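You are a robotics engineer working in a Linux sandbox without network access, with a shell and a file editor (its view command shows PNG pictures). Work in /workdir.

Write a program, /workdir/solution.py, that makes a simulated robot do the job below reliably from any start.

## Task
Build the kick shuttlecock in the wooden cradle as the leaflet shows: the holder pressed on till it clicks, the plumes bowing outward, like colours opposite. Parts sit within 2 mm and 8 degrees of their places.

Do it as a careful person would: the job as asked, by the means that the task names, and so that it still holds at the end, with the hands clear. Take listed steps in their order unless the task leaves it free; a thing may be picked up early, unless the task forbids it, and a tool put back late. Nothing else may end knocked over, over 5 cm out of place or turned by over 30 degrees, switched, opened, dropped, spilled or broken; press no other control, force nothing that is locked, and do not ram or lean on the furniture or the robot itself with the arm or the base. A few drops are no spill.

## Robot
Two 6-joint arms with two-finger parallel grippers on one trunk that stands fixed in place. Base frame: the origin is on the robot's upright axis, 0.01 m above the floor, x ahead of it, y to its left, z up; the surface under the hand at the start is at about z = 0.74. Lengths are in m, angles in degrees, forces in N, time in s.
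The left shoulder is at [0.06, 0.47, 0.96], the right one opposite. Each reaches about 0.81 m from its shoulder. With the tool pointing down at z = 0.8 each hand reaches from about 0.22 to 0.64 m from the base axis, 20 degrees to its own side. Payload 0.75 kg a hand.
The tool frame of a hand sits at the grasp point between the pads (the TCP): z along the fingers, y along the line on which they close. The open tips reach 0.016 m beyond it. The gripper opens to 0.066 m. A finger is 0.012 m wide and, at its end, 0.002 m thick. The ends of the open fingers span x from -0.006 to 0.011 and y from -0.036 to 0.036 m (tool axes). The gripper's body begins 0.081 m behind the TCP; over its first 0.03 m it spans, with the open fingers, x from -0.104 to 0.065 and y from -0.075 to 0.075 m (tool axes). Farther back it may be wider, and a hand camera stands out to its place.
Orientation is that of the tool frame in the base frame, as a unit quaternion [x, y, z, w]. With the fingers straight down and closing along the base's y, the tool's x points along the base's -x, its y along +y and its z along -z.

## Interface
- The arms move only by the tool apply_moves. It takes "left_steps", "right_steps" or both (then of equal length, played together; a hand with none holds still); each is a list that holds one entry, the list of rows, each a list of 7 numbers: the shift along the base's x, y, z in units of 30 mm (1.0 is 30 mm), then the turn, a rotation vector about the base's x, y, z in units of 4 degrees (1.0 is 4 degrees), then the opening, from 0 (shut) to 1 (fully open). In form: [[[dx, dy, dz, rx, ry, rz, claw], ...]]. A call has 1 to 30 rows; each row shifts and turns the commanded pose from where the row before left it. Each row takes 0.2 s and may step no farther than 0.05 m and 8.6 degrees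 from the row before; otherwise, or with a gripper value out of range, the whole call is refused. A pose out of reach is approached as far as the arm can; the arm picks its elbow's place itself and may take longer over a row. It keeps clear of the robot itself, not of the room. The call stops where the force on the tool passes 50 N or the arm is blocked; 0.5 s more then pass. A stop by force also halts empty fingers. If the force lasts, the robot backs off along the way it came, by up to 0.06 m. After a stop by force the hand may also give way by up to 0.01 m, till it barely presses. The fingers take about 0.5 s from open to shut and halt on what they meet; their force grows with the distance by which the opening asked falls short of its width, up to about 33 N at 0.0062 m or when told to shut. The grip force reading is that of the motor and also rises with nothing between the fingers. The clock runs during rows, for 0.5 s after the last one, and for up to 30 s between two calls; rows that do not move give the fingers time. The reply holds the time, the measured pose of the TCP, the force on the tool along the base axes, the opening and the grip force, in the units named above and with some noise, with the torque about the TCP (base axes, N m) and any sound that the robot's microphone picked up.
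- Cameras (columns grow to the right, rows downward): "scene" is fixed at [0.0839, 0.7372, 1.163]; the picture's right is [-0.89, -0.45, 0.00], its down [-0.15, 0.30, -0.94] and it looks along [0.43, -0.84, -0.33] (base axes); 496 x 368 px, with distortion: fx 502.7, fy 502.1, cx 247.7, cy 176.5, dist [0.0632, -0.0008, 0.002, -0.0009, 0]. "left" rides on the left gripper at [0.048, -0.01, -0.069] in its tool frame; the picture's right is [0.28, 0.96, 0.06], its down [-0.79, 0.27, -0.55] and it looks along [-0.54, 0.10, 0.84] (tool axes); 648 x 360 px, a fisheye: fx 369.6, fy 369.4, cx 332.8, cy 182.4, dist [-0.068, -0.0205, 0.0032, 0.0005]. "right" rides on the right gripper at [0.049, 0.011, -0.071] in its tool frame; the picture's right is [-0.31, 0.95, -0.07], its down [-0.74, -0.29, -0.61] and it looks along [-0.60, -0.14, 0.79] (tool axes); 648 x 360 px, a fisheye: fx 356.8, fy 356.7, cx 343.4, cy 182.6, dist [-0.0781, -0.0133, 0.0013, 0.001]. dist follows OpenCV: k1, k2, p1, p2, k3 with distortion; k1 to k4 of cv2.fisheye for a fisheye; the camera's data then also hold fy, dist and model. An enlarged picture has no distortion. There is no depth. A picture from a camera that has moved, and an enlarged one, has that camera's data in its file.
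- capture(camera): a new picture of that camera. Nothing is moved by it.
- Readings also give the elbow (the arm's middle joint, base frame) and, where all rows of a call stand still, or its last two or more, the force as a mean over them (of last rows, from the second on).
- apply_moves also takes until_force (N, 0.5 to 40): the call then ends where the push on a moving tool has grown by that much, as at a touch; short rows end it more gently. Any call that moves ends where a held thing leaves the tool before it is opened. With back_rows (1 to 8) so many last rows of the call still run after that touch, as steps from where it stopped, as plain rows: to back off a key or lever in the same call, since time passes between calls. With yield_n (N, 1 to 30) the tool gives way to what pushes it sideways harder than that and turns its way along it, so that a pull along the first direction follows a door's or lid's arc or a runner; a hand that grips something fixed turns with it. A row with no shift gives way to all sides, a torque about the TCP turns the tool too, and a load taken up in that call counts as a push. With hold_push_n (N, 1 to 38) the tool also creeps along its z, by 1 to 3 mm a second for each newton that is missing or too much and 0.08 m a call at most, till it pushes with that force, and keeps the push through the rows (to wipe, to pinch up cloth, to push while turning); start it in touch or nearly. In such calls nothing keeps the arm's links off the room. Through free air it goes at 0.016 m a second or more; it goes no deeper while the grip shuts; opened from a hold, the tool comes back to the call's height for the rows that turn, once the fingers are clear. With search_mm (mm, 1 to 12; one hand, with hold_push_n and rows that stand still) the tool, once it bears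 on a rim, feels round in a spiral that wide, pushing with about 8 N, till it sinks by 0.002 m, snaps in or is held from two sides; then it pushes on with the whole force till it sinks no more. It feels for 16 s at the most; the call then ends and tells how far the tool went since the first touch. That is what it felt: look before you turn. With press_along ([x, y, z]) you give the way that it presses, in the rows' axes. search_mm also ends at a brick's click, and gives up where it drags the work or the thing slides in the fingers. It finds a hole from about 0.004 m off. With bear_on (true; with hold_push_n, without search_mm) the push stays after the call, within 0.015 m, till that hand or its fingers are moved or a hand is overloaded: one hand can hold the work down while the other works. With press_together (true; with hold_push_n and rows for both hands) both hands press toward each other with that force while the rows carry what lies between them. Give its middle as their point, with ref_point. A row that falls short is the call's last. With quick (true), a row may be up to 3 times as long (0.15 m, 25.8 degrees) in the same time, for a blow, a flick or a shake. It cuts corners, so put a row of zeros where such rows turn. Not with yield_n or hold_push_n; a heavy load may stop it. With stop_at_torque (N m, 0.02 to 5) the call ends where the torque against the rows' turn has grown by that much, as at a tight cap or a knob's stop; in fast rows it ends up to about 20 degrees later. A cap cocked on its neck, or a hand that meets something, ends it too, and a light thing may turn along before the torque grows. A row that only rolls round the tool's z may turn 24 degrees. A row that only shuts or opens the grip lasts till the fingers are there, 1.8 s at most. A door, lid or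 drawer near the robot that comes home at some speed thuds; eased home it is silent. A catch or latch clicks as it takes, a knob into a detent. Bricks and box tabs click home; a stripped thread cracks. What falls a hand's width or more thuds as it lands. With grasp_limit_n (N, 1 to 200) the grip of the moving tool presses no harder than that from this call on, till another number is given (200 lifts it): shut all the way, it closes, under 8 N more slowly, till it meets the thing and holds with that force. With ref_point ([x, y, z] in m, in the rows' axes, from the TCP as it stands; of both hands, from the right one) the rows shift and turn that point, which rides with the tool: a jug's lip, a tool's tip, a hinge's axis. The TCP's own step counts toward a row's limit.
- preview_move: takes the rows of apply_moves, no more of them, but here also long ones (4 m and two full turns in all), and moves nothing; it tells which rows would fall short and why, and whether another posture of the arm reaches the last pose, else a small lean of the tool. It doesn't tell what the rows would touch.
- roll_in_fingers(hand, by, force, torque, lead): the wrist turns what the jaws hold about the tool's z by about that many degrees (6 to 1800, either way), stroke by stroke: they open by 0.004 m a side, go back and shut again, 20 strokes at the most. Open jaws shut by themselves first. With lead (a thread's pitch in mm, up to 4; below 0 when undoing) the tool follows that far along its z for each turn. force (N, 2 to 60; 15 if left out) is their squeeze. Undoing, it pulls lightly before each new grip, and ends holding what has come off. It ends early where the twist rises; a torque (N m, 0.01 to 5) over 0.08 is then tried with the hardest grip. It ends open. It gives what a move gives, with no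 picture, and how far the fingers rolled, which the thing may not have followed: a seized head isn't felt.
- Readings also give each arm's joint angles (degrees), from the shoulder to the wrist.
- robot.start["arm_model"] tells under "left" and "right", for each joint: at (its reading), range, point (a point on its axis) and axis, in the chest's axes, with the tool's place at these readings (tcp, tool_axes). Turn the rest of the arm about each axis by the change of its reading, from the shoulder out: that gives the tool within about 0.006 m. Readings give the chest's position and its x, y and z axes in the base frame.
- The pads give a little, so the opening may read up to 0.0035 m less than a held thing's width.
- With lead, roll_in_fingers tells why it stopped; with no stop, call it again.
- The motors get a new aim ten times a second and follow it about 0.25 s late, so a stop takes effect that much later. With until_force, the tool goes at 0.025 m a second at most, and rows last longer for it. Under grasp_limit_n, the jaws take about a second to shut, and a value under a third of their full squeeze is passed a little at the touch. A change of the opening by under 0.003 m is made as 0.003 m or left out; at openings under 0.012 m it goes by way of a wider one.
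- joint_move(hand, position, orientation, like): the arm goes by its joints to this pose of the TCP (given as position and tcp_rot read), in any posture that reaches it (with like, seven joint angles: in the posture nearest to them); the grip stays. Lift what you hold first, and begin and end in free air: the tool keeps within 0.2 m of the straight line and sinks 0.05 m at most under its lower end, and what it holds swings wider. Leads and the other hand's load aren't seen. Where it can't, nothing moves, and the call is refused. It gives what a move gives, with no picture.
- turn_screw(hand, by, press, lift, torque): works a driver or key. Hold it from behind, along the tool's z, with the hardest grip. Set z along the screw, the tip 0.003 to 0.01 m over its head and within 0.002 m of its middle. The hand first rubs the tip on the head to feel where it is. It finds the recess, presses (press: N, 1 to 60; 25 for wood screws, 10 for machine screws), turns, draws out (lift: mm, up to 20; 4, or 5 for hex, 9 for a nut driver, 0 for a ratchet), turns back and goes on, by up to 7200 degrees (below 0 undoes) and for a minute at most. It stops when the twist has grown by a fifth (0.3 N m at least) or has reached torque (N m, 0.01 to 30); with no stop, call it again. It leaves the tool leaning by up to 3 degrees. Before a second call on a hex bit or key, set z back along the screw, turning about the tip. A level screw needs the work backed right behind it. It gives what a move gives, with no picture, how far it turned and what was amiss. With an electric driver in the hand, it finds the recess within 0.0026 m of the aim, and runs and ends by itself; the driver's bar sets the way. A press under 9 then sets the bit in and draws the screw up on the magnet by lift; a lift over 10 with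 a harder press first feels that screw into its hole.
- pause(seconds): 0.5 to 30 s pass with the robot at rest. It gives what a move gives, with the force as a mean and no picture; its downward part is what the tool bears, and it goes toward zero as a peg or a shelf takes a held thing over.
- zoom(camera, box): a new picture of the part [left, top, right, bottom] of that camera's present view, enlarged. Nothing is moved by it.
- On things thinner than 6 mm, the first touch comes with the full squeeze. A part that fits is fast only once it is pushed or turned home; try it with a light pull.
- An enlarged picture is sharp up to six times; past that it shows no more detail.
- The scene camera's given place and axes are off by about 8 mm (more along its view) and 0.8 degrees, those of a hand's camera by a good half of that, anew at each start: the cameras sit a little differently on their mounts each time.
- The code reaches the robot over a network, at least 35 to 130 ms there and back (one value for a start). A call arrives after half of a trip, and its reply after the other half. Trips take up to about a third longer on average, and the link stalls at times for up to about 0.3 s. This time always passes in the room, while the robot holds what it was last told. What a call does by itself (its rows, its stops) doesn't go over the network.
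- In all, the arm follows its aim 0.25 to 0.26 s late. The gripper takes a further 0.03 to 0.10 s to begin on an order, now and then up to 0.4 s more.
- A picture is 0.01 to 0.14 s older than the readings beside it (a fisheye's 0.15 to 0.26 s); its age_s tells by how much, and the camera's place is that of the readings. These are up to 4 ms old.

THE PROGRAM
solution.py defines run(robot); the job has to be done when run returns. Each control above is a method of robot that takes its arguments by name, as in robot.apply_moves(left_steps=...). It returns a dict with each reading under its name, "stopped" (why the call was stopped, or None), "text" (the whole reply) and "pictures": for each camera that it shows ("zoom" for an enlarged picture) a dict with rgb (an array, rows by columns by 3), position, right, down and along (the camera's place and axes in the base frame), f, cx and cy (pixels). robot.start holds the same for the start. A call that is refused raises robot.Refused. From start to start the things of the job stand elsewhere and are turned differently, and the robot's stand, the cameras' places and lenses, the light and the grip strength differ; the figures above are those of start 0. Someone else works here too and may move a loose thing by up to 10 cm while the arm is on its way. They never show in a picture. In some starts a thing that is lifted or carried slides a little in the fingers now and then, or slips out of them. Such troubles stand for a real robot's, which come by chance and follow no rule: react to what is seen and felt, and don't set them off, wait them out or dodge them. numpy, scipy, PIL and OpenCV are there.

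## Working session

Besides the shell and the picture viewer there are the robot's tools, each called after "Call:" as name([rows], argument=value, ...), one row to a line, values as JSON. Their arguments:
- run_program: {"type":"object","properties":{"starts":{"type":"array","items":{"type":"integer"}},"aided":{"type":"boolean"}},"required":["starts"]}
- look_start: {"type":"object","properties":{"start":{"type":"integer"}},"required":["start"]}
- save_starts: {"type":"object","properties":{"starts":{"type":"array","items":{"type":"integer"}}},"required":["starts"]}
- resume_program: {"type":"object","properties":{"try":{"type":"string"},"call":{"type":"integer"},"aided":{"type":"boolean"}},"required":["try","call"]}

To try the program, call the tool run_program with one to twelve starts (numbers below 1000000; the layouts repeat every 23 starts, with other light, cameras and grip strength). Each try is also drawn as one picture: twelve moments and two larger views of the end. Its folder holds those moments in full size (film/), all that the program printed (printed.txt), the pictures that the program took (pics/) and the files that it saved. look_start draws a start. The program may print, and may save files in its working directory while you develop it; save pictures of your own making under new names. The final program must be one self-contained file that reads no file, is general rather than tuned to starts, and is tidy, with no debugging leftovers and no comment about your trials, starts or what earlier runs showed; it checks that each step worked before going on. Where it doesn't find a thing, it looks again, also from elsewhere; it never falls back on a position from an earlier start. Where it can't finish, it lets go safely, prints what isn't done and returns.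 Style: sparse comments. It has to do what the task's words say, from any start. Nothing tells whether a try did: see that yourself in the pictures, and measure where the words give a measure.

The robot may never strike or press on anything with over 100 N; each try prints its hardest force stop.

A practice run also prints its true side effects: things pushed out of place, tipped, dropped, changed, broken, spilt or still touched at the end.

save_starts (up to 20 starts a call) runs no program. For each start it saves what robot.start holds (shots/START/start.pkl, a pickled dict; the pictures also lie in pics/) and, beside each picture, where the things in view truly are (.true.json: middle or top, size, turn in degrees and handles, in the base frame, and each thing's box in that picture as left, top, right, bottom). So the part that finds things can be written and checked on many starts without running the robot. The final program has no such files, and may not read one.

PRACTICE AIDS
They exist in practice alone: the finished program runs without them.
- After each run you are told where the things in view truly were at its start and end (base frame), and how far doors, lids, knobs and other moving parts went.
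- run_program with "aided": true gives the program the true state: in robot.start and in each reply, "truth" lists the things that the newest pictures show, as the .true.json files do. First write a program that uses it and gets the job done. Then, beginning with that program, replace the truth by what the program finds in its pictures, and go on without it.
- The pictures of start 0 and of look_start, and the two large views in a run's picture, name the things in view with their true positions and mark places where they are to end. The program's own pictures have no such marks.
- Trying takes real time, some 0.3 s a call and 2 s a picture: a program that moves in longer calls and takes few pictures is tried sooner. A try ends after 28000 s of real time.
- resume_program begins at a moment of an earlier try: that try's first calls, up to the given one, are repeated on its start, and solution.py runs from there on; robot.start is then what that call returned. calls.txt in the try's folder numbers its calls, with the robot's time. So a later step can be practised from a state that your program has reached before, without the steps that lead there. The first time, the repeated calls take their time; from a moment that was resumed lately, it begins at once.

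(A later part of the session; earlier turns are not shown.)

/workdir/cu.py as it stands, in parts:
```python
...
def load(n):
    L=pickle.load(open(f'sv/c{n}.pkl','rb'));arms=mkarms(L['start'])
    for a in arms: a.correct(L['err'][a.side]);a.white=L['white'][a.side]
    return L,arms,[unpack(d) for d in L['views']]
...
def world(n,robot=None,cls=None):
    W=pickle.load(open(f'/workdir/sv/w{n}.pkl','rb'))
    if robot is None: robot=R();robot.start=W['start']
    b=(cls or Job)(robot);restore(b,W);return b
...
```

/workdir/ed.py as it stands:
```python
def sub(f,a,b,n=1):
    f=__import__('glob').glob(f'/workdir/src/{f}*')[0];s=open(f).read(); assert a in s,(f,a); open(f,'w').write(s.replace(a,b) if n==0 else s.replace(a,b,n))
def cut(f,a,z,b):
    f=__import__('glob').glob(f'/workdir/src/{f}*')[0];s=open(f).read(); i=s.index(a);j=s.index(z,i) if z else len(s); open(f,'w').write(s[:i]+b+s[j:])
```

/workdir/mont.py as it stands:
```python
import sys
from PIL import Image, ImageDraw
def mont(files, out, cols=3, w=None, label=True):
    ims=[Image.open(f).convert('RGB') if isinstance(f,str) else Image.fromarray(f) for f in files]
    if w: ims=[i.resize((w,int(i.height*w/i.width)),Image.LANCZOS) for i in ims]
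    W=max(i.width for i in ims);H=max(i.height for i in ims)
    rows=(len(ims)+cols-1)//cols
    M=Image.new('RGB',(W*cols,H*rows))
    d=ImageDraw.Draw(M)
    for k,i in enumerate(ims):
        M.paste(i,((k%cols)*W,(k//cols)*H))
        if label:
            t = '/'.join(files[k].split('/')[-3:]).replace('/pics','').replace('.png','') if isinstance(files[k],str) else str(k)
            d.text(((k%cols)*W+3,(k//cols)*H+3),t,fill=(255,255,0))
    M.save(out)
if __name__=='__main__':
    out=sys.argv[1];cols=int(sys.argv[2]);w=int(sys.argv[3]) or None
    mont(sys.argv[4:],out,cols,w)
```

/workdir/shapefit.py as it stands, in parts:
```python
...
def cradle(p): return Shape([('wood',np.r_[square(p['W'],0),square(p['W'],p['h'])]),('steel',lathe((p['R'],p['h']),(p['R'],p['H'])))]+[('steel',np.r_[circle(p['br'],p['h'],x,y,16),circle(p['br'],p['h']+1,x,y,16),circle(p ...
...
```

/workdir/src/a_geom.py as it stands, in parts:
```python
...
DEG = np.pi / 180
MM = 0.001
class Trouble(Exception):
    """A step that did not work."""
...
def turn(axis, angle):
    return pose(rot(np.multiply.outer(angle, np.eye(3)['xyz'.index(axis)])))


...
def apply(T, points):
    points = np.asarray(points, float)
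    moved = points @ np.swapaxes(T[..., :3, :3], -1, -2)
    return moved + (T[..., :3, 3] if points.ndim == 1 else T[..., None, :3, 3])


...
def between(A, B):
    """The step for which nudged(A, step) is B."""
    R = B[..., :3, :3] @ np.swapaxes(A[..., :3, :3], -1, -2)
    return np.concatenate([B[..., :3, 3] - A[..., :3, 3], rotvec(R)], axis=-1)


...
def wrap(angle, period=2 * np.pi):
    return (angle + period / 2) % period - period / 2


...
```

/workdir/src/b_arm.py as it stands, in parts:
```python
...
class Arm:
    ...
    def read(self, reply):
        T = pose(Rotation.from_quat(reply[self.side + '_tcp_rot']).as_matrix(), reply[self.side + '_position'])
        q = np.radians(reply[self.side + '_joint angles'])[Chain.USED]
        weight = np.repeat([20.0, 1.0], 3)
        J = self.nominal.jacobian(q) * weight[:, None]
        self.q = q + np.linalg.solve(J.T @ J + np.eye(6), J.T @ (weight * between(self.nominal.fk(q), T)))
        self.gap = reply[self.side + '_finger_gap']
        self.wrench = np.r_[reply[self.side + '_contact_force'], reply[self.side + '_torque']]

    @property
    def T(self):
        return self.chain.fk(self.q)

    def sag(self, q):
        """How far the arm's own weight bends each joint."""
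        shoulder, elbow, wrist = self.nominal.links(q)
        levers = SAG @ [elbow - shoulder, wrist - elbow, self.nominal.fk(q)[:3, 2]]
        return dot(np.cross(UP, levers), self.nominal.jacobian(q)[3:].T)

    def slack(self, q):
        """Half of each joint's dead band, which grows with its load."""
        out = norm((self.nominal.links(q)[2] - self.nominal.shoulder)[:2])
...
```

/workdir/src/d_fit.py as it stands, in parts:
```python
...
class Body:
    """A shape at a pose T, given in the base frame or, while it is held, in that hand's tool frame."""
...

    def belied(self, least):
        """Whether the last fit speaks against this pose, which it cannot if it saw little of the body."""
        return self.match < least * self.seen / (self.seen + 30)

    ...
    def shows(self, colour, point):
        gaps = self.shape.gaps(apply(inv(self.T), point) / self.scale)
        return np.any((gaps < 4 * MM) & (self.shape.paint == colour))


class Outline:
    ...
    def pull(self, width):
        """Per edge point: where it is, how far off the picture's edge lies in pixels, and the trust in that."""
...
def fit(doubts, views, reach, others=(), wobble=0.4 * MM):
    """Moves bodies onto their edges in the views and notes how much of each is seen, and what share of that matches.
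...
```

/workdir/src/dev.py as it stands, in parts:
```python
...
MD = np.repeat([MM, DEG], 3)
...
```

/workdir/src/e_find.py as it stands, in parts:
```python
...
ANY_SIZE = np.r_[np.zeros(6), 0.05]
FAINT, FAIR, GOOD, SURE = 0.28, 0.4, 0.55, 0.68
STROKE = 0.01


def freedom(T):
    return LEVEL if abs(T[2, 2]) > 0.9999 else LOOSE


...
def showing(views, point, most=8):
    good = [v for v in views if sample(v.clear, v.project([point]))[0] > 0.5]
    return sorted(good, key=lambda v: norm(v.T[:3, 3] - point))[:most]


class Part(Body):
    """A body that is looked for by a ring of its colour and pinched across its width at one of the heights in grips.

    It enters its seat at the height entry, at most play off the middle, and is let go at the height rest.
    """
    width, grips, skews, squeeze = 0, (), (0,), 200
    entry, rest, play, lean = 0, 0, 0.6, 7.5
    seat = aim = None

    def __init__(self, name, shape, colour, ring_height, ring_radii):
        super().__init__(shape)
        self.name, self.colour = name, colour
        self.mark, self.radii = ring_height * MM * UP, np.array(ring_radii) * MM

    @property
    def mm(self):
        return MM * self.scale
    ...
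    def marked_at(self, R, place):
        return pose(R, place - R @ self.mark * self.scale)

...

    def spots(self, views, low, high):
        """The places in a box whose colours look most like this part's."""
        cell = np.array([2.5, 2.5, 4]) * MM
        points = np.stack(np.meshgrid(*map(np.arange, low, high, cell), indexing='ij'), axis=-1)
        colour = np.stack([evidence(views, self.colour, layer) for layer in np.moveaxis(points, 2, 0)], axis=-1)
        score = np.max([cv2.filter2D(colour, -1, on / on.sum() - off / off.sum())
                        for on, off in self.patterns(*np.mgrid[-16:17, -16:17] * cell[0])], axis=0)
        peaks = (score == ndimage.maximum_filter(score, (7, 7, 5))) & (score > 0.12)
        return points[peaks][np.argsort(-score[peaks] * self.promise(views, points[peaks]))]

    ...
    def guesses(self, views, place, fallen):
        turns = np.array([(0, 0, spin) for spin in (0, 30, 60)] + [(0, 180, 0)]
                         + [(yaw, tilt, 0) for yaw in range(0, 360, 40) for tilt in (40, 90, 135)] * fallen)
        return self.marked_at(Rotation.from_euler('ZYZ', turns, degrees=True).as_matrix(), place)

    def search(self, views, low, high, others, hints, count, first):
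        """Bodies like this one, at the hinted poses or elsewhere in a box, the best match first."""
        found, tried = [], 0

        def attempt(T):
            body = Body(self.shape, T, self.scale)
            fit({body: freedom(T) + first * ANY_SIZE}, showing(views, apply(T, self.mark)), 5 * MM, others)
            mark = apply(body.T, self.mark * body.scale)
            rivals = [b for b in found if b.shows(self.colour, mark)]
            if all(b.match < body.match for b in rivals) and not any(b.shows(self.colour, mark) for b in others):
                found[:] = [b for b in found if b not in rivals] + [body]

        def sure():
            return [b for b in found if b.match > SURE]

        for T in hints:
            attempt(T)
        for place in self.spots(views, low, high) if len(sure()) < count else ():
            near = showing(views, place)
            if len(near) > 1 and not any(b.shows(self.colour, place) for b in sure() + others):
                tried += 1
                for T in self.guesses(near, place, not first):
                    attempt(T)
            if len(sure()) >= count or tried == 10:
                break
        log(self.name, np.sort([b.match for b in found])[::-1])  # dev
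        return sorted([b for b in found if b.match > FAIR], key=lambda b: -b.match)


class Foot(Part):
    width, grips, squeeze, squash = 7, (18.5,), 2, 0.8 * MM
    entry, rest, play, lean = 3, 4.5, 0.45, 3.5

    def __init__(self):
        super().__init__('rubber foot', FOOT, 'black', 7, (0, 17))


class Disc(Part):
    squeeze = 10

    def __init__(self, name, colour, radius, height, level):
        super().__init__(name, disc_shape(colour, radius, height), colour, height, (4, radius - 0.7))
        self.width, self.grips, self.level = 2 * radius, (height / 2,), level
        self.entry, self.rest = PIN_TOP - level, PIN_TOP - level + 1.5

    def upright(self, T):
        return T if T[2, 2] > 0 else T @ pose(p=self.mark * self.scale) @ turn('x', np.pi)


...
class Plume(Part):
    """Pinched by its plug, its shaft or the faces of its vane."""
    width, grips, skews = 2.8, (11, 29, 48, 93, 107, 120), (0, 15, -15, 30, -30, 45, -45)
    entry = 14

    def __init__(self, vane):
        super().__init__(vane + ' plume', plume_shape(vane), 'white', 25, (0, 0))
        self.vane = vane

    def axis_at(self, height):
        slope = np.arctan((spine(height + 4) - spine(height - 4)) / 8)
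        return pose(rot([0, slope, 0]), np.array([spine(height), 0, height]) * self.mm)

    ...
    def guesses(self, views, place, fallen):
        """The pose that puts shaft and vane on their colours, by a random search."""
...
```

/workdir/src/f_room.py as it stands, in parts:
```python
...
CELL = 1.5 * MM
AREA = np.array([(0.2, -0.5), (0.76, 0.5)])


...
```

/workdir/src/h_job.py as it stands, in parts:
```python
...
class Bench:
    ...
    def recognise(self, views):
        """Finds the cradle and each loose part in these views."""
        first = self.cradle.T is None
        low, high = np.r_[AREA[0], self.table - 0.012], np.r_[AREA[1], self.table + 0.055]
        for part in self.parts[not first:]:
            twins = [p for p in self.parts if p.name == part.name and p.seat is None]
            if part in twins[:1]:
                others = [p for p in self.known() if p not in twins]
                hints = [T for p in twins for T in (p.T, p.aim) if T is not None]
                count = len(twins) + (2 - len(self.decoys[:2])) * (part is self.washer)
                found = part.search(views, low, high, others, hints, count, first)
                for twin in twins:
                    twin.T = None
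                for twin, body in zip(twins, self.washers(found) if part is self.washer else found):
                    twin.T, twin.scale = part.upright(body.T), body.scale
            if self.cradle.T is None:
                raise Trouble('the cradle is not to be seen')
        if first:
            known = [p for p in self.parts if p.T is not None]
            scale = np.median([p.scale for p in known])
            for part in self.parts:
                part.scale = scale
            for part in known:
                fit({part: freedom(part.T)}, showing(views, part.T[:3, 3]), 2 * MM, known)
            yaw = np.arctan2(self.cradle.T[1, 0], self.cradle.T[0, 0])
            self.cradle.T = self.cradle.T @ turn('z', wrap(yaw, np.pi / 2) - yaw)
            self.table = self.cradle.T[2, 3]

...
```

```bash
cd /workdir && tail -n +331 src/h_*.py; cat src/dev.py; cat t34.py cu.py ed.py
```

```text
                self.hand_over(part, grasps(part).held[taken.argmin()])
        raise Trouble(f'no grasp gets the {part.name} into its place')

    def put_down(self, part):
        """Lays a held part on a free spot of the table, as flat as the grasp allows."""
        arm = self.arms[part.hand]
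        self.go(arm.other, PARK)
        space = self.space(arm, part)
        spots = box(np.arange(0.35, 0.6, 0.03), np.arange(-0.3, 0.31, 0.03), [self.table])
        spots = spots[abs(norm((spots - arm.chain.shoulder)[:, :2]) - 0.48) < 0.14]
        room = np.minimum(cKDTree(space.points[:, :2]).query(spots[:, :2])[0], part.shape.radius + 0.04)
        spot, heading, lean = grid(np.argsort(-room)[:6], np.arange(0, 360, 20) * DEG, np.arange(-50, 51, 10) * DEG)
        T = pose(p=spots[spot]) @ turn('z', heading) @ turn('y', np.pi + lean) @ pose(p=-apply(part.T, part.shape.middle))
        solid = np.r_[apply(part.T, part.shape.skin * part.scale), space.corners]
        height = self.table + 1.5 * MM - apply(T, solid)[..., 2].min(1)
        T = shifted(T, np.outer(height, UP))
        cost = space.cost(T, 0.04) + 300 * (height - height.min()) + 60 * (room.max() - room[spot])
        log('put down', part.name, cost.min(), T[cost.argmin(), :3, 2:].T.ravel(), height[cost.argmin()], room.max())  # dev
        if cost.min() > HOPELESS:
            raise Trouble(f'there is no room to put the {part.name} down')
        self.go(arm, arm.chain.ik(shifted(T[cost.argmin()], 0.04 * UP)))
        arm.settle(T[cost.argmin()], PINCH, 2 * MM, 3)
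        part.T, part.hand = self.where(part), None
        arm.grip(part.opening + STROKE)
        arm.glide(short_of(arm.T))

    def free_hands(self, keep):
        """Gets the hands clear of things; a part that is still held is looked at anew if keep is set, else put down."""
        held = {self.arms[p.hand]: p for p in self.parts if p.hand}
        for arm in sorted(self.arms.values(), key=held.__contains__):
            if arm in held and not held[arm].fills(arm.gap):
                held[arm].T = held.pop(arm).hand = None
            if arm not in held and not arm.opening:
                arm.grip(round(max(arm.gap, 3 * MM) + STROKE, 3))
            if self.cramped(arm):
                arm.glide(shifted(arm.T, 0.03 * UP) if arm in held else short_of(arm.T))
        for arm, part in held.items():
            if keep:
                self.watch(arm, apply(arm.T, PINCH), apply(arm.T, arm.mount[:3, 3]), nearest=0.14)
                self.check_hold(part, True, 120)
            else:
                self.put_down(part)


# ---------------------------------------------------------------- the job

PATIENCE = 10


class Job(Handler):
    def due(self):
        """The like parts of the first step that is not done."""
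        rest = [p for p in self.order if p.seat is None]
        return [p for p in rest if p.name == rest[0].name]

    def measure(self, part, base, seat, reach, earlier=()):
        """Fits a part and the stack to a picture from each hand; gives its offset from the seat, and the pictures."""
        middle = (self.where(part)[:3, 3] + apply(base.T, seat[:3, 3])) / 2 + min(part.shape.middle[2], 0.04) * UP
        views = [arm.look(middle, min(part.shape.radius + 0.03, 0.075)) for arm in self.arms.values()]
        stack = [self.cradle] + [p for p in self.seated() if p in (self.foot, self.yellow, self.holder)]
        self.refit(part, [*earlier, *views], reach, 1.5 * MM, stack)
        if part.match < FAIR or base.belied(FAINT):
            raise Lost(part if part.match < FAIR else base)
        miss = between(seat, inv(base.T) @ self.where(part))
        log('    off', miss / MD, *([self.arms[part.hand].wrench[:3], part.pivot / MM] if part.hand else []))  # dev
        return miss, {view.side: view for view in views}

    def insert(self, part, base, seat):
        """Brings a held part down to where it is let go or pressed, while the other hand watches."""
        arm, entry, rest = self.arms[part.hand], part.entry * part.mm, part.rest * part.mm
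        mouth = apply(base.T, seat[:3, 3] + entry * UP)

        def goal(height):
            return base.T @ shifted(seat, height * UP) @ inv(part.T)

        def new_view(rival, earlier=()):
            self.watch(arm, mouth, rival, [goal(rest), backed(goal(rest), 0.045), goal(entry + HOVER)])
            return self.measure(part, base, seat, 5 * MM, earlier)[1][arm.other.side]

        def step(height, within, tries, earlier=()):
            target = goal(height)
            if height < entry:
                target = shifted(arm.T, apply(target, part.T[:3, 3]) - self.where(part)[:3, 3])
            elif self.seating(arm, part, goal(0), arm_points(arm.other, arm.other.q)) > 2 * planned + 4:
                raise Trouble(f'the {part.name} has turned in the fingers')
            arm.settle(target, part.T[:3, 3], np.array(within) * MM, tries)
            return self.measure(part, base, seat, 1.5 * MM, earlier)

        def lined_up(side):
            miss = step(rest if rest > entry else entry + 2.5 * MM, (0.75 * part.play, 0.75 * part.play, 1), 6, [side])[0]
            return norm(miss[:2]) < part.play * MM and miss[2] < entry + 4 * MM

        def enters():
            for _ in range(2):
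                miss = step(entry - 4 * MM, (1, 1, 1.5), 1)[0]
                if miss[2] < entry - min(entry / 5, 2 * MM) and norm(miss[:2]) < 2.2 * MM:
                    return True
                if norm(miss[:2]) > 1.5 * MM:
                    break
            return norm(miss[:2]) < 0.8 * MM and part is self.holder

        planned = self.seating(arm, part, goal(0))
        hover = shifted(goal(entry + HOVER), base.T[:3, :2] @ (2.5 * seat[:2, 3]))
        if self.space(arm).clearance(arm.chain.ik(hover)[None])[0] < 5 * MM:
            self.go(arm.other, PARK)
        self.go(arm, arm.chain.ik(hover))
        new_view(apply(goal(entry), arm.mount[:3, 3]))
        log('insert', part.name, arm.side, planned, arm.q / DEG, arm.other.q / DEG)  # dev
        for _ in range(4):
            side = step(entry + 8 * MM, (2, 2, 3), 4)[1][arm.other.side]
            new_view(side.T[:3, 3], [side])
            if any(lined_up(side) for _ in range(4)) and (rest > entry or enters()):
                break
        else:
            raise Trouble(f'the {part.name} does not go in')
        if part in self.plumes:
            arm.glide(shifted(arm.T, apply(goal(0), part.T[:3, 3]) - self.where(part)[:3, 3]))

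    def release(self, part, base, seat):
        """Lets go of a part and draws back; the holder is first pressed till it clicks, the foot if it lies on the ring."""
        arm, point = self.arms[part.hand], part.T[:3, 3]

        def height():
            part.T = base.T @ seat
            return self.measure(part, base, seat, 3 * MM)[0][2]

        part.T, part.hand = self.where(part), None
        for force in (16, 24, 32, 40) if part is self.holder else ():
            if 'snap' not in arm.heard:
                arm.press(point, force)
        arm.grip(part.opening)
        for force in (22, 32) if part is self.foot else ():
            if height() < 0.7 * MM:
                break
            arm.grip(0)
            arm.press(point, force)
            arm.grip(part.opening)
        arm.glide(backed(arm.T, 0.045))
        height()

    def clear_stack(self, but):
        """Sets aside the loose parts that lie where the shuttlecock is built."""
        for part in self.loose():
            if part not in but and norm(self.skin(part)[:, :2] - self.cradle.T[:2, 3]).min() < 21 * part.mm:
                self.pick(part, *self.best_pick(part, {arm: grasps(part).held_cost for arm in self.arms.values()}))
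                self.put_down(part)
                self.survey()
                break

    def mount(self, choices):
        """Puts one of these like parts in its place."""
        base, seats = self.seats(choices[0])
        part = max(choices, key=lambda p: bool(p.hand))
        if not part.hand:
            self.clear_stack(choices)
        prospects = self.prospects(part, base.T @ seats)
        if not part.hand:
            picks = {p: self.best_pick(p, prospects) for p in choices if p.T is not None}
            if not picks:
                raise Trouble(f'the {part.name} is not to be seen')
            part = min(picks, key=lambda p: picks[p][0])
            self.pick(part, *picks[part])
        seat = seats[self.regrasp(part, base.T @ seats, prospects)]
        checkpoint(self, 'held ' + part.name)  # dev
        part.aim, self.arms[part.hand].heard = base.T @ seat, ''
        self.insert(part, base, seat)
        self.release(part, base, seat)
        if self.seat_of(part) is None:
            raise Trouble(f'the {part.name} is not in its place')

    def tick_off(self):
        """Notes which of the parts that are due have been seen in their seats."""
        for part in set(self.due()) & set(self.loose()):
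            if part.shape.round:
                part.T = part.T @ turn('z', angle_about(part.T[:3, 2], part.T[:3, 0], self.cradle.T[:3, 0]))
            part.seat = self.seat_of(part)
            checkpoint(self, 'done ' + part.name) if part.seat is not None else 0  # dev

    def inspect(self):
        """Looks at the finished shuttlecock from two sides."""
        middle, views = self.holder.T[:3, 3] + 0.06 * UP, []
        for arm in sorted(self.arms.values(), key=lambda a: a.opening):
            self.watch(arm.other, middle, views[0].T[:3, 3] if views else middle + UP, nearest=0.18)
            views.append(arm.look(middle, 0.11))
        for part in self.displaced(views):
            raise Trouble(f'the {part.name} has not stayed in its place')

    def build(self, keep):
        """Takes stock, then goes through the leaflet's steps from the first that is not done."""
        self.free_hands(keep)
        if not any(p.hand for p in self.parts):
            if not DEV.pop('known', False):  # dev
              self.survey()  # dedent
        self.tick_off()
        while self.due():
            self.mount(self.due())
            self.tick_off()
            if not self.due():
                self.inspect()

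    def withdraw(self):
        self.free_hands(False)
        for arm in self.arms.values():
            self.go(arm, PARK)
            arm.grip(OPEN)


def run(robot):
    job, failures = Job(robot), Counter()
    job = dev_job(robot)  # dev

    def works(action, *arguments):
        try:
            action(*arguments)
        except (Trouble, robot.Refused, ValueError) as trouble:
            print('Trouble:', trouble)
            log('TROUBLE', trouble, where_raised())  # dev
            for arm in job.arms.values():
                arm.failures.append(arm.T)
            return False
        return True

    while not works(job.build, failures[len(job.seated())] % 3 == 1):
        failures[len(job.seated())] += 1
        if max(failures.values()) == PATIENCE:
            break
    if not any(works(job.withdraw) for _ in range(4)):
        print('Not done: the hands are not clear.')
    missing = [p.name for p in job.order if p.seat is None]
    print('Not done: ' + ', '.join(missing) if missing else 'The shuttlecock is built.')


import pickle, time, io
np.set_printoptions(suppress=True, linewidth=220, precision=2)
_T0 = time.time()
LOGFILE = 'log.txt'
def log(*a):
    if LOGFILE is None:
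        print(*a); return
    with open(LOGFILE, 'a') as f:
        print(f'[{time.time()-_T0:.0f}]', *[round(float(x), 3) if isinstance(x, float) else x for x in a], file=f)
def pack(v):
    d = {k: x for k, x in v.__dict__.items() if not k.startswith('_') and k not in ('image', 'clear')}
    d['rgb'] = cv2.imencode('.png', v.rgb)[1]
    return d
def unpack(d):
    v = View.__new__(View); v.__dict__.update(d); v.rgb = cv2.imdecode(d['rgb'], 1); v.shift = np.zeros(3)
    return v

def overlay(view, outlines, crop=None, size=480):
    os_ = [o for o in outlines if o.view is view]
    P = [(view.project(w), t / o.weight.clip(1e-9)) for o in os_ for w, m, t in [o.pull(0.2 * MM)]]
    lo, span = np.zeros(2), float(view.size.max())
    if crop and P:
        a = np.concatenate([p for p, _ in P]); span = np.ptp(a, axis=0).max() * crop + 8; lo = (a.min(0) + a.max(0)) / 2 - span / 2
    k = size / span
    im = cv2.warpAffine(view.rgb, np.array([[k, 0, -lo[0] * k], [0, k, -lo[1] * k]]), (size, size), flags=cv2.INTER_CUBIC)
    im = np.uint8(255 * (im / 255) ** 0.8)
    for p, t in P:
        for q, w in zip((p - lo) * k, t):
            cv2.circle(im, tuple(int(x) for x in (q * 16).clip(-1e6, 1e6)), 14, (0, 255, 255) if w > .5 else (255, 0, 0), -1, cv2.LINE_AA, 4)
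    return im

def restore(b, W):
    for a in b.arms.values(): a.correct(W['err'][a.side]); a.white = W['white'][a.side]
    for p, T in zip(b.parts, W['T']): p.T, p.scale = T, W['scale']
    b.decoys = [Body(b.washer.shape, T, W['scale']) for T in W['decoys']]
    b.table, b.room, b.marks = W['table'], W['room'], W['marks']
    b.cradle.T = b.cradle.T @ turn('z', -np.round(np.arctan2(b.cradle.T[1, 0], b.cradle.T[0, 0]) / (np.pi / 2)) * np.pi / 2)

MD = np.repeat([MM, DEG], 3)
def note(reply, arm):
    if reply['stopped'] or reply.get('heard'): log('  NOTE', reply['time'], reply['stopped'], reply.get('heard'))

LIMIT = 3600
DEV = dict(cache=False)
def where_raised():
    import traceback, sys
    return '>'.join(f.name for f in traceback.extract_tb(sys.exc_info()[2])[1:])
class Counting:
    def __init__(self, robot): self._r, self.n = robot, 0; self.start = robot.start; self.Refused = robot.Refused
    def __getattr__(self, k):
        def call(**kw):
            t = time.time(); r = getattr(self._r, k)(**kw); self.n += 1; self.last = r
            with open('times.txt', 'a') as f: print(self.n, k, round(t - _T0, 1), round(time.time() - t, 1), r.get('time'), round(time.process_time(), 1), file=f)
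            if time.time() - _T0 > LIMIT: raise KeyError('dev time limit')
            return r
        return call

def checkpoint(job, label):
    robot = job.arms['left'].robot
    if not isinstance(robot, Counting): return
    idx = {id(p): i for i, p in enumerate(job.parts)}
    S = dict(n=robot.n, start=robot.start, table=job.table, room=job.room, marks=job.marks, decoys=[(d.T, d.scale) for d in job.decoys],
             parts=[dict(T=p.T, scale=p.scale, hand=p.hand, seat=p.seat, aim=p.aim) for p in job.parts],
             arms={s: {k: getattr(a, k) for k in ('error', 'white', 'opening', 'command', 'band', 'doubt', 'q', 'gap', 'wrench')} for s, a in job.arms.items()})
    pickle.dump(S, open(f'ck{robot.n}.pkl', 'wb')); log('CHECKPOINT', robot.n, label)

def load_checkpoint(path, robot):
    S = pickle.load(open(path, 'rb')); robot.start, robot.n = S['start'], S['n']; job = Job(robot)
    job.table, job.room, job.marks = S['table'], S['room'], S['marks']
    job.decoys = [Body(job.washer.shape, *d) for d in S['decoys']]
    for p, d in zip(job.parts, S['parts']): p.__dict__.update(d)
    for s, d in S['arms'].items(): job.arms[s].__dict__.update(d); job.arms[s].correct(d['error'])
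    return job

def keep_views(job, views):
    keep_views.n = getattr(keep_views, 'n', 0) + 1
    pickle.dump([pack(v) for v in views], open(f'views{keep_views.n}.pkl', 'wb')); checkpoint(job, f'survey {keep_views.n} of {len(views)} views')

def dev_job(robot):
    import os
    cache = DEV['cache']
    robot = Counting(robot)
    n = int(os.getcwd().split('start')[-1].split('_')[0])
    if robot.start['time'] > 0: snap.job = load_checkpoint(open('/workdir/resume.txt').read().strip(), robot)
    else: snap.job = cached(robot, Job) if cache and os.path.exists(f'/workdir/sv/w{n}.pkl') else Job(robot)
    DEV['known'] = snap.job.marks is not None and not any(p.hand for p in snap.job.parts)
    return snap.job

def new_picture():
    new_picture.n = getattr(new_picture, 'n', -1) + 1
    if hasattr(snap, 'job'): snap.before = [p.T for p in snap.job.parts]
    return new_picture.n

def record(arm, before, aim, rows):
    import sys
    with open('moves.pkl', 'ab') as f:
        pickle.dump(dict(side=arm.side, q0=before, q=arm.q, aim0=aim, aim=arm.aim, band=arm.band, doubt=np.diag(arm.doubt), sag=arm.sag(arm.q), rows=rows,
                         wrench=arm.wrench, kind=sys._getframe(2).f_code.co_name, n=arm.robot.n), f)

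def snap(label, views):
    snap.n = getattr(snap, 'n', 0) + 1
    if LOGFILE == 'log.txt':
        pickle.dump(dict(views=[{k: x for k, x in v.__dict__.items() if k not in ('image', 'clear', 'rgb')} for v in views], before=snap.before,
                         parts=[dict(T=p.T, hand=p.hand, seat=p.seat) for p in snap.job.parts]), open(f's{snap.n:03d}.pkl', 'wb'))
    im = np.hstack([overlay(v, fit.outlines, 1.25, 400) for v in views[-3:]])
    cv2.putText(im, f'{snap.n} {label}', (4, 392), 0, .5, (255, 255, 0))
    cv2.imwrite(f's{snap.n:03d}.jpg', im[..., ::-1]); return f'#{snap.n}'

def cached(robot, cls):
    import os
    n = int(os.getcwd().split('start')[-1]); b = cls(robot); restore(b, pickle.load(open(f'/workdir/sv/w{n}.pkl', 'rb')))
    return b
exec(open('cu.py').read())
LOGFILE='/tmp/t17.log'
for n in sys.argv[1:]:
    L,arms,V=load(n);t=time.time();log('====',n);w=world(n)
    b=Bench(arms[0].robot);b.marks=L['pts'];b.recognise(V)
    d=[min(norm(p.T[:3,3]-o.T[:3,3]) for o in w.parts if o.name==p.name)/MM if p.T is not None else -1 for p in b.parts]
    print(n,f'{time.time()-t:.0f}s {b.cradle.scale-w.cradle.scale:.3f}',np.round(d,1),[round(p.match*100) for p in b.parts],len(b.decoys),flush=True);colour_map.cache_clear()
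exec(open('lib.py').read())
class R: pass
def mkarms(start):
    r=R();r.start=start;arms=[Arm(r,s) for s in SIDES];arms[0].other,arms[1].other=arms[1],arms[0];return arms
def load(n):
    L=pickle.load(open(f'sv/c{n}.pkl','rb'));arms=mkarms(L['start'])
    for a in arms: a.correct(L['err'][a.side]);a.white=L['white'][a.side]
    return L,arms,[unpack(d) for d in L['views']]
def upgrade(v,arms):
    v.shift=np.zeros(2);v.joints={s:np.radians([0,-10,90,0,90,0]) for s in SIDES};v.joints[v.side]=v.reading;v.gaps={s:OPEN for s in SIDES};v.locate(arms[SIDES.index(v.side)])
def close0():
    S,arms,_=load(0)
    C=[unpack(d) for d in pickle.load(open('runs/012_start0/log.pkl','rb'))['close']]
    for v in C: upgrade(v,arms)
    for i in range(15,45):
        v=C[i];v.joints['right']=C[i//3*3+2].reading;v.gaps['right']=v.toolgap;v.locate(arms[SIDES.index(v.side)])
    return arms,C,S
def world(n,robot=None,cls=None):
    W=pickle.load(open(f'/workdir/sv/w{n}.pkl','rb'))
    if robot is None: robot=R();robot.start=W['start']
    b=(cls or Job)(robot);restore(b,W);return b
def zooms(run): return sorted([f for f in glob.glob(f'runs/{run}/pics/*_zoom.png') if '/000_' not in f],key=lambda f:int(f.split('/')[-1].split('_')[0]))
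def ckjob(run,n=None):
    f=f'runs/{run}/ck{n}.pkl' if n else sorted(glob.glob(f'runs/{run}/ck*.pkl'),key=lambda f:int(f.split('ck')[-1][:-4]))[-1]
    return load_checkpoint(f,R())
def snapped(run,k,job=None):
    job=job or ckjob(run);S=pickle.load(open(f'runs/{run}/s{k:03d}.pkl','rb'));Z=zooms(run);V=[]
    for d in S['views']:
        v=View.__new__(View);v.__dict__.update(d);f=min(Z[d['number']:d['number']+2],key=lambda f:(lambda J:abs(J['f']-d['f'])+1000*norm(J['position']-(job.arms[d['side']].nominal.fk(d['joints'][d['side']])@job.arms[d['side']].given_mount)[:3,3]))(json.load(open(f[:-3]+'json'))));v.rgb=cv2.imread(f)[...,::-1].copy();V.append(v)
    for p,d in zip(job.parts,S['parts']): p.__dict__.update(d)
    for s,a in job.arms.items(): a.q,a.gap=V[-1].joints[s],V[-1].gaps[s]
    return job,V,S['before']
def picview(job,f,side,gap=None):
    J=json.load(open(f[:-3]+'json'));J['rgb']=cv2.imread(f)[...,::-1].copy();a=job.arms[side]
    a.q=a.nominal.ik(a.picture_pose(J)@inv(a.given_mount));a.q=a.nominal.refine(a.picture_pose(J)@inv(a.given_mount),a.q)
    if gap is not None: a.gap=gap
    return View(J,a,a.q)
def show(tiles,c=4):
    while len(tiles)%c: tiles.append(tiles[0]*0)
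    cv2.imwrite('/tmp/m.png',np.vstack([np.hstack(tiles[i:i+c]) for i in range(0,len(tiles),c)])[...,::-1])
def sub(f,a,b,n=1):
    f=__import__('glob').glob(f'/workdir/src/{f}*')[0];s=open(f).read(); assert a in s,(f,a); open(f,'w').write(s.replace(a,b) if n==0 else s.replace(a,b,n))
def cut(f,a,z,b):
    f=__import__('glob').glob(f'/workdir/src/{f}*')[0];s=open(f).read(); i=s.index(a);j=s.index(z,i) if z else len(s); open(f,'w').write(s[:i]+b+s[j:])
```

```bash
cd /workdir && cat lib.py && cat > t35.py <<'E'
exec(open('cu.py').read())
LOGFILE=None
for n in sys.argv[1:]:
    L,arms,V=load(n);w=world(n)
    f=w.foot
    near=showing(V,f.T[:3,3])
    for T in f.guesses(near,apply(f.T,f.mark*f.scale),False):
      for sc,ex in ((1.0,ANY_SIZE),(f.scale,0)):
        b=Body(f.shape,T,sc);fit({b:freedom(T)+ex},near,5*MM,[w.cradle])
        print(n,round(T[2,2]),round(b.match,3),round(b.seen),round(b.scale/f.scale,3),between(f.T,b.T)[:3]/MM)
E
OMP_NUM_THREADS=1 python t35.py 0 3
```

```text
import glob as _g
for _f in sorted(_g.glob('/workdir/src/[a-z]_*.py'))+['/workdir/src/dev.py']:
    exec(compile(open(_f).read(),_f,'exec'))
LOGFILE=None
from mont import mont
import glob,sys,json
0 1 0.81 328 1.001 [-0.02  0.02  0.02]
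0 1 0.81 328 1.0 [-0.02  0.01  0.03]
0 1 0.81 329 1.001 [-0.02  0.02  0.02]
0 1 0.811 329 1.0 [-0.02  0.01  0.03]
0 1 0.811 328 1.001 [-0.02  0.02  0.02]
0 1 0.811 328 1.0 [-0.02  0.01  0.03]
0 -1 0.852 270 1.002 [-0.02 -0.02  7.76]
0 -1 0.851 271 1.0 [-0.03 -0.03  7.75]
3 1 0.842 318 0.999 [-0.    0.    0.02]
3 1 0.841 318 1.0 [0.   0.   0.01]
3 1 0.842 317 0.999 [-0.    0.01  0.02]
3 1 0.842 317 1.0 [0.   0.   0.01]
3 1 0.843 317 0.999 [-0.01  0.    0.02]
3 1 0.843 317 1.0 [-0.    0.    0.01]
3 -1 0.871 265 1.001 [-0.12 -0.01  8.32]
3 -1 0.871 265 1.0 [-0.12 -0.01  8.32]
```

```bash
cd /workdir && cat > /tmp/e.py <<'E'
from ed import *
sub('e_','''    def search(self, views, low, high, others, hints, count, first):
        """Bodies like this one, at the hinted poses or elsewhere in a box, the best match first."""''','''    def search(self, views, floor, others, hints, count, first):
        """Bodies like this one, at the hinted poses or elsewhere above the floor, the best match first."""''')
sub('e_','''            if all(b.match < body.match for b in rivals) and not any(b.shows(self.colour, mark) for b in others):
''','''            free = apply(body.T, body.scale * self.shape.points)[:, 2].min() > floor
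            if free and all(b.match < body.match for b in rivals) and not any(b.shows(self.colour, mark) for b in others):
''')
sub('e_','self.spots(views, low, high) if','self.spots(views, floor) if')
sub('e_','''    def spots(self, views, low, high):
        """The places in a box whose colours look most like this part's."""
        cell = np.array([2.5, 2.5, 4]) * MM
''','''    def spots(self, views, floor):
        """The places in the work area whose colours look most like this part's."""
        (low, high), cell = np.c_[AREA, (floor, floor + 0.06)], np.array([2.5, 2.5, 4]) * MM
''')
sub('f_','''AREA = np.array([(0.2, -0.5), (0.76, 0.5)])
''','')
sub('e_','STROKE = 0.01\n','STROKE = 0.01\nAREA = np.array([(0.2, -0.5), (0.76, 0.5)])\n')
sub('h_','''        low, high = np.r_[AREA[0], self.table - 0.012], np.r_[AREA[1], self.table + 0.055]
''','')
sub('h_','part.search(views, low, high, others,','part.search(views, self.table - (0.02 if part is self.cradle else 0.004), others,')
sub('h_','''                raise Trouble('the cradle is not to be seen')
''','''                raise Trouble('the cradle is not to be seen')
            self.table = self.cradle.T[2, 3]
''')
sub('d_','''    def belied(self, least):''','''    @property
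    def merit(self):
        return self.match * self.seen / (self.seen + 30)

    def belied(self, least):''')
sub('h_','''                held[arm].T = held.pop(arm).hand = None
''','''                part = held.pop(arm)
                part.T = part.hand = None
''')
E
python /tmp/e.py 2>&1 || PYTHONPATH=. python /tmp/e.py; export OMP_NUM_THREADS=1; (python t34.py 0 1 2 3 4 5 6 7 8 9 > /tmp/a.txt 2>&1 &  python t34.py 10 12 13 14 15 16 17 18 19 > /tmp/b.txt 2>&1; wait); cat /tmp/a.txt /tmp/b.txt
```

```text
0 33s 0.001 [0.1 0.  0.1 0.  0.1 0.1 0.1 0.1 0.1 0. ] [80, 81, 76, 83, 86, 85, 83, 82, 61, 87] 2
1 27s -0.000 [ 0.1  0.1 25.6  0.1  0.1  0.1  0.1  0.   0.1  0. ] [68, 83, 74, 73, 88, 78, 76, 77, 74, 86] 2
2 26s 0.004 [0.2 0.5 0.1 0.1 0.1 0.4 0.1 0.1 0.  0.1] [69, 78, 78, 74, 87, 81, 77, 80, 76, 87] 2
3 26s -0.001 [0.3 0.  0.1 0.1 0.3 0.1 0.1 0.1 0.1 0. ] [73, 84, 82, 87, 88, 79, 83, 86, 75, 88] 2
4 26s -0.001 [0.2 0.  0.1 0.2 0.1 0.  0.  0.2 0.  0. ] [70, 83, 81, 81, 75, 78, 76, 79, 76, 86] 2
5 31s -0.001 [0.1 0.  0.1 0.1 0.1 0.1 0.1 0.2 0.2 0. ] [67, 81, 77, 88, 87, 81, 77, 79, 78, 87] 2
6 29s -0.002 [0.2 0.1 0.1 0.1 0.1 0.1 0.1 0.1 0.9 0. ] [76, 84, 80, 87, 82, 84, 62, 78, 65, 88] 2
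7 31s 0.000 [0.1 0.1 0.  0.1 0.1 0.  0.1 0.1 0.1 0. ] [72, 83, 81, 80, 76, 67, 59, 81, 78, 87] 2
8 31s 0.001 [ 0.2  0.1  0.1  0.1  0.   0.  -1.   0.  -1.   0.1] [81, 84, 80, 88, 86, 61, 0, 84, 0, 87] 2
9 26s 0.001 [ 0.3  0.  25.7  0.1  0.1  0.1  0.1  0.2  0.   0.1] [74, 82, 81, 71, 83, 75, 74, 81, 82, 86] 2
10 36s -0.000 [0.2 0.  0.1 0.  0.1 0.1 0.1 0.1 0.2 0. ] [77, 82, 83, 85, 88, 82, 80, 84, 76, 88] 2
12 31s -0.001 [0.4 0.1 0.2 0.  0.1 0.1 0.  0.2 0.1 0. ] [73, 85, 79, 82, 87, 70, 61, 84, 81, 86] 2
13 26s 0.001 [0.2 0.  0.  0.  0.1 0.  0.1 0.2 0.1 0. ] [77, 84, 77, 85, 89, 75, 77, 77, 70, 88] 2
14 31s 0.000 [0.1 0.1 0.1 0.1 0.1 0.3 0.1 0.2 0.1 0. ] [73, 82, 75, 82, 88, 71, 69, 84, 80, 87] 2
15 26s -0.002 [0.3 0.1 0.  0.1 0.1 0.  0.1 0.1 0.1 0. ] [77, 80, 81, 84, 80, 73, 73, 83, 79, 87] 2
16 29s -0.000 [0.3 0.1 0.2 0.2 0.  0.2 0.2 0.1 0.1 0.1] [72, 71, 79, 84, 71, 78, 57, 81, 79, 86] 2
17 30s -0.000 [0.1 0.  0.1 0.1 0.  0.1 0.1 0.  0.1 0.1] [73, 83, 79, 87, 86, 83, 81, 67, 65, 86] 2
18 26s 0.002 [0.2 0.1 0.1 0.1 0.2 0.2 0.1 0.2 0.1 0. ] [75, 83, 79, 86, 89, 78, 79, 80, 74, 88] 2
19 26s 0.001 [0.2 0.  0.  0.2 0.4 0.1 0.  0.  0.1 0. ] [69, 83, 83, 82, 77, 85, 82, 79, 78, 87] 2
```

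```bash
cd /workdir && cat > t35.py <<'E'
exec(open('cu.py').read())
LOGFILE=None
for n in sys.argv[1:]:
    L,arms,V=load(n);w=world(n)
    f=w.holder
    near=showing(V,f.T[:3,3]);out=[]
    for T in f.guesses(near,apply(f.T,f.mark*f.scale),False):
        b=Body(f.shape,T,1.0);fit({b:freedom(T)+ANY_SIZE},near,5*MM,[w.cradle])
        os_=fit.outlines;h=np.concatenate([f.shape.owner[o.i]<0 for o in os_]);t=np.concatenate([o.pull(.2*MM)[2] for o in os_]);wt=np.concatenate([o.weight for o in os_])
        out.append(f'{b.match:.2f}/{b.seen:.0f} h{t[h].sum():.0f}/{wt[h].sum():.0f} {wrap(between(f.T,b.T)[5],np.pi/2)/DEG:.0f}')
    print(n,' | '.join(out),np.round([(apply(p.T,p.shape.points*p.scale)[:,2].min()-w.table)/MM for p in w.plumes],1))
E
OMP_NUM_THREADS=1 python t35.py 0 1 2 3 4 5 6 7 8 9 10 12 13 14 15 16 17 18 19
```

```text
0 0.76/305 h98/132 45 | 0.76/305 h98/132 -45 | 0.63/305 h57/132 -0 | 0.75/213 h25/40 -0 [-1.9 -2.  -1.7 -0.9]
1 0.63/394 h69/161 45 | 0.76/395 h119/162 -0 | 0.76/395 h119/162 0 | 0.74/282 h31/49 0 [-2.4 -1.4 -1.6 -3. ]
2 0.63/405 h67/176 44 | 0.78/405 h132/177 -0 | 0.79/405 h132/177 0 | 0.77/282 h33/54 0 [-1.2 -1.8 -1.  -1.9]
3 0.82/436 h141/180 0 | 0.69/437 h82/181 45 | 0.82/436 h141/180 -0 | 0.82/311 h36/55 -0 [-1.9 -1.2 -0.8 -0.8]
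4 0.82/374 h116/150 -0 | 0.82/374 h116/150 1 | 0.70/374 h72/151 -45 | 0.81/270 h29/46 -0 [-2.6 -2.  -2.  -3.2]
5 0.62/401 h69/177 43 | 0.77/401 h133/177 -0 | 0.77/401 h133/177 0 | 0.76/278 h33/54 -0 [-1.6 -2.4 -2.  -1.5]
6 0.80/410 h139/177 -0 | 0.80/410 h139/177 0 | 0.65/412 h76/177 -44 | 0.78/289 h36/55 -0 [-2.6 -2.2 -1.6 -2.6]
7 0.66/430 h74/179 -45 | 0.81/434 h141/182 -0 | 0.81/434 h141/183 0 | 0.80/305 h34/53 -0 [-2.1 -1.9  0.3 -1.7]
8 0.65/444 h75/188 -45 | 0.80/445 h143/189 -0 | 0.80/445 h143/189 0 | 0.79/313 h37/57 -0 [-18.1  -2.3  -1.6  -3.8]
9 0.81/386 h117/154 -0 | 0.81/386 h117/154 0 | 0.70/387 h74/155 -45 | 0.81/279 h30/47 -0 [-2.3 -2.1  0.3 -4. ]
10 0.83/339 h107/134 1 | 0.83/339 h106/134 -1 | 0.83/339 h106/134 -0 | 0.81/245 h26/40 0 [-2.7 -2.2  2.1 -1.3]
12 0.79/407 h134/172 0 | 0.63/409 h68/174 -45 | 0.79/408 h134/173 -0 | 0.77/288 h34/53 0 [-1.3 -2.  -1.6 -1.9]
13 0.77/274 h83/108 -0 | 0.77/274 h83/108 0 | 0.65/276 h49/109 -45 | 0.75/200 h21/33 0 [-2.  -2.3 -1.2 -1.1]
14 0.61/346 h60/155 -43 | 0.75/348 h112/157 -0 | 0.75/348 h112/157 0 | 0.74/239 h28/48 0 [-1.6 -1.3 -1.9 -1.3]
15 0.81/429 h152/195 -0 | 0.81/429 h152/195 0 | 0.65/426 h82/193 44 | 0.80/293 h38/59 0 [-1.9 -2.1 -1.6 -2.7]
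16 0.65/412 h76/173 -45 | 0.79/413 h133/174 0 | 0.79/413 h133/174 0 | 0.78/292 h34/53 0 [-3.1 -0.6 -2.6 -0.1]
17 0.66/285 h49/111 -44 | 0.79/286 h87/111 -0 | 0.79/286 h87/111 0 | 0.77/209 h22/34 0 [ 1.2 -1.2 -0.9 -0.8]
18 0.79/364 h109/141 0 | 0.65/364 h59/141 43 | 0.79/364 h109/141 -0 | 0.77/264 h26/41 0 [-1.2 -0.6 -1.1 -0.3]
19 0.83/310 h96/123 -0 | 0.83/310 h96/123 0 | 0.71/311 h59/125 -45 | 0.82/225 h24/38 -0 [-1.5 -1.5 -1.7 -1.1]
```

```bash
cd /workdir && cat > /tmp/e.py <<'E'
from ed import *
cut('e_','        def attempt(T):','        def sure():','''        def attempt(T, spins=self.spins):
            body = Body(self.shape, T, self.scale)
            fit({body: freedom(T) + first * ANY_SIZE}, showing(views, apply(T, self.mark)), 5 * MM, others)
            mark = apply(body.T, self.mark * body.scale)
            sunk = self.shape.round and apply(body.T, body.scale * self.shape.points)[:, 2].min() < floor
            rivals = [b for b in found if b.shows(self.colour, mark)]
            if not (sunk or any(b.merit > body.merit for b in rivals) or any(b.shows(self.colour, mark) for b in others)):
                found[:] = [b for b in found if b not in rivals] + [body]
            for spin in spins if body.match > FAIR else ():
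                attempt(body.T @ turn('z', spin * DEG), ())

''')
sub('e_','''        turns = np.array([(0, 0, spin) for spin in (0, 30, 60)] + [(0, 180, 0)]
                         + [(yaw, tilt, 0) for yaw in range(0, 360, 40) for tilt in (40, 90, 135)] * fallen)
        return self.marked_at(Rotation.from_euler('ZYZ', turns, degrees=True).as_matrix(), place)''','''        turns = [(0, 0), (0, 180)] + [(yaw, tilt) for yaw in range(0, 360, 40) for tilt in (40, 90, 135)] * fallen
        return self.marked_at(Rotation.from_euler('ZY', turns, degrees=True).as_matrix(), place)''')
sub('e_','''    seat = aim = None
''','''    spins, seat, aim = (30, 60), None, None
''')
sub('e_','width, grips, squeeze, squash = 7, (18.5,), 2, 0.8 * MM','width, grips, spins, squeeze, squash = 7, (18.5,), (), 2, 0.8 * MM')
sub('e_','    squeeze = 10\n','    spins, squeeze = (), 10\n')
sub('e_','    entry = 14\n','    spins, entry = (), 14\n')
E
PYTHONPATH=. python /tmp/e.py; sed -i 's/len(b.decoys),flush/len(b.decoys),round(wrap(between(w.holder.T,b.holder.T)[5],np.pi\/2)\/DEG),flush/' t34.py; export OMP_NUM_THREADS=1; (python t34.py 0 1  > /tmp/a.txt 2>&1 &  python t34.py 8 9 > /tmp/b.txt 2>&1; wait); cat /tmp/a.txt /tmp/b.txt; cat t17.py t33.py t20.py
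```

```text
0 31s 0.001 [0.1 0.  0.1 0.  0.1 0.1 0.1 0.1 0.1 0. ] [80, 81, 76, 83, 86, 85, 83, 82, 61, 87] 2 -45
1 24s -0.000 [0.1 0.1 0.2 0.1 0.1 0.1 0.1 0.  0.1 0. ] [68, 83, 76, 73, 88, 78, 76, 77, 74, 86] 2 0
8 29s -0.000 [0.3 0.1 0.1 0.1 0.  0.1 0.  0.  0.2 0.1] [81, 84, 80, 88, 86, 69, 61, 84, 81, 87] 2 0
9 25s 0.002 [ 0.4  0.  25.7  0.1  0.1  0.1  0.1  0.2  0.1  0.1] [74, 82, 82, 70, 83, 75, 74, 81, 82, 86] 2 0
exec(open('cu.py').read())
LOGFILE='/tmp/t17.log'
for n in sys.argv[1:]:
    L,arms,V=load(n);t=time.time();log('====',n)
    b=Bench(arms[0].robot);b.marks=L['pts'];b.recognise(V)
    K=[p for p in b.parts if p.T is not None];t1=time.time()
    H=height_map(V,b.table,K);b.room=room_points(H,b.table,b.marks)
    print(n,f'{t1-t:.0f} {time.time()-t1:.0f}s',len(b.room),f'{b.cradle.scale:.3f} {b.table:.3f}','z',np.array([p.T[2,3]-b.table for p in K]).round(4)/MM,[round(p.match*100) for p in K],flush=True)
    pickle.dump(dict(T=[p.T for p in b.parts],scale=b.cradle.scale,decoys=[d.T for d in b.decoys],table=b.table,room=b.room,H=H,marks=b.marks,err=L['err'],white=L['white'],start={k:v for k,v in L['start'].items()}),open(f'sv/w{n}.pkl','wb'))
    im=cv2.applyColorMap(np.uint8(np.clip(H/MM*3.5+20,0,255)),cv2.COLORMAP_TURBO)
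    for p in K:
        ij=((apply(p.T,p.shape.skin*p.scale)[:,:2]-AREA[0])/CELL).round().astype(int).clip(0,np.array(H.shape)-1);im[ij[:,0],ij[:,1]]=255
    cv2.imwrite(f'v/h{n}.png',im[::-1,::-1]);colour_map.cache_clear()
exec(open('cu.py').read())
LOGFILE='/tmp/t20.log'
for a in sys.argv[1:]:
    n,x,y=map(int,a.split(','))
    b=world(n);p=min(b.plumes,key=lambda p:norm(p.T[:2,3]/MM-[x,y]))
    for o in b.order:
        if o is not p: base,seats=b.seats(o);o.seat=seats[-1];o.T=base.T@o.seat
    for sk in p.skews:
        g=grasps(p,sk);o=[]
        for arm in b.arms.values():
            sp=b.space(arm,p,opening=g.opening);T=p.T@g.first;c=sp.cost(T,.04,.022)+g.first_cost;j=c.argmin();q=arm.chain.ik(T[j])
            if np.isfinite(c[j]): o.append(f'{arm.side[0]} {c[j]:.1f} aw {g.first_cost[j]:.1f} st {strain(arm.chain,q):.1f} cl {sp.clearance(q[None])[0]/MM:.1f} h{apply(g.first[j],PINCH)[2]/p.mm:.0f} z{T[j,:3,2]} y{T[j,:3,1]} q{(q/DEG).round()}')
        print(n,sk,*o,flush=True)
exec(open('cu.py').read())
LOGFILE='/tmp/t20.log'
for n in sys.argv[1:]:
    b=world(n);o=[];t=time.time()
    for name in ('rubber foot','steel washer','red disc','yellow disc','feather holder','pink plume','pink plume','green plume','green plume'):
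        todo=[p for p in b.parts if p.name==name and p.seat is None]
        base,seats=b.seats(todo[0]);pr=b.prospects(todo[0],base.T@seats);pk={p:b.best_pick(p,pr) for p in todo};p=min(pk,key=lambda p:pk[p][0])
        o.append(f'{p.name[:3]} {pk[p][1].side[0]} {pk[p][0]:.1f}({min(x.min() for x in pr.values()):.1f})');p.seat=seats[-1 if p in b.plumes else 0];p.T=base.T@p.seat
    print(n,f'{time.time()-t:.0f}s',' | '.join(o),flush=True)
print([len(grasps(p).held) for p in b.parts[1:]])
```

```bash
cd /workdir && cat > t35.py <<'E'
exec(open('cu.py').read())
LOGFILE=None
_fit=fit
def fit(d,*a,**k):
    _fit(d,*a,**k);b=list(d)[0];print(round(b.match,3),round(b.seen),round(b.merit,3),round(b.scale,3),between(f.T,b.T)/MD)
for n in sys.argv[1:]:
    L,arms,V=load(n);w=world(n)
    f=w.holder;f.scale=1.0
    r=f.search(V,w.table-.004,[w.cradle,w.foot],[],1,True)
E
OMP_NUM_THREADS=1 python t35.py 9
```

```text
0.363 393 0.337 0.982 [ 0.13  0.3   9.16  0.08 -0.2  -1.16]
0.381 284 0.344 1.0 [  0.03   0.08  32.8  -20.21 178.62  -0.07]
0.746 384 0.692 0.994 [ 0.1   0.04 -0.09  0.08 -0.2  -3.67]
0.812 386 0.753 0.99 [ 0.09  0.08  0.03  0.1  -0.17  0.39]
0.696 387 0.646 0.99 [ 0.07  0.1   0.04  0.19 -0.14 44.91]
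0.814 279 0.735 0.992 [  0.09   0.09  25.68 -15.27 179.15  -0.11]
0.815 279 0.735 0.991 [  0.09   0.09  25.69  39.28 175.51  -0.23]
0.817 279 0.737 0.995 [  0.09   0.1   25.72  72.62 164.56  -0.3 ]
feather holder [0.81]
```

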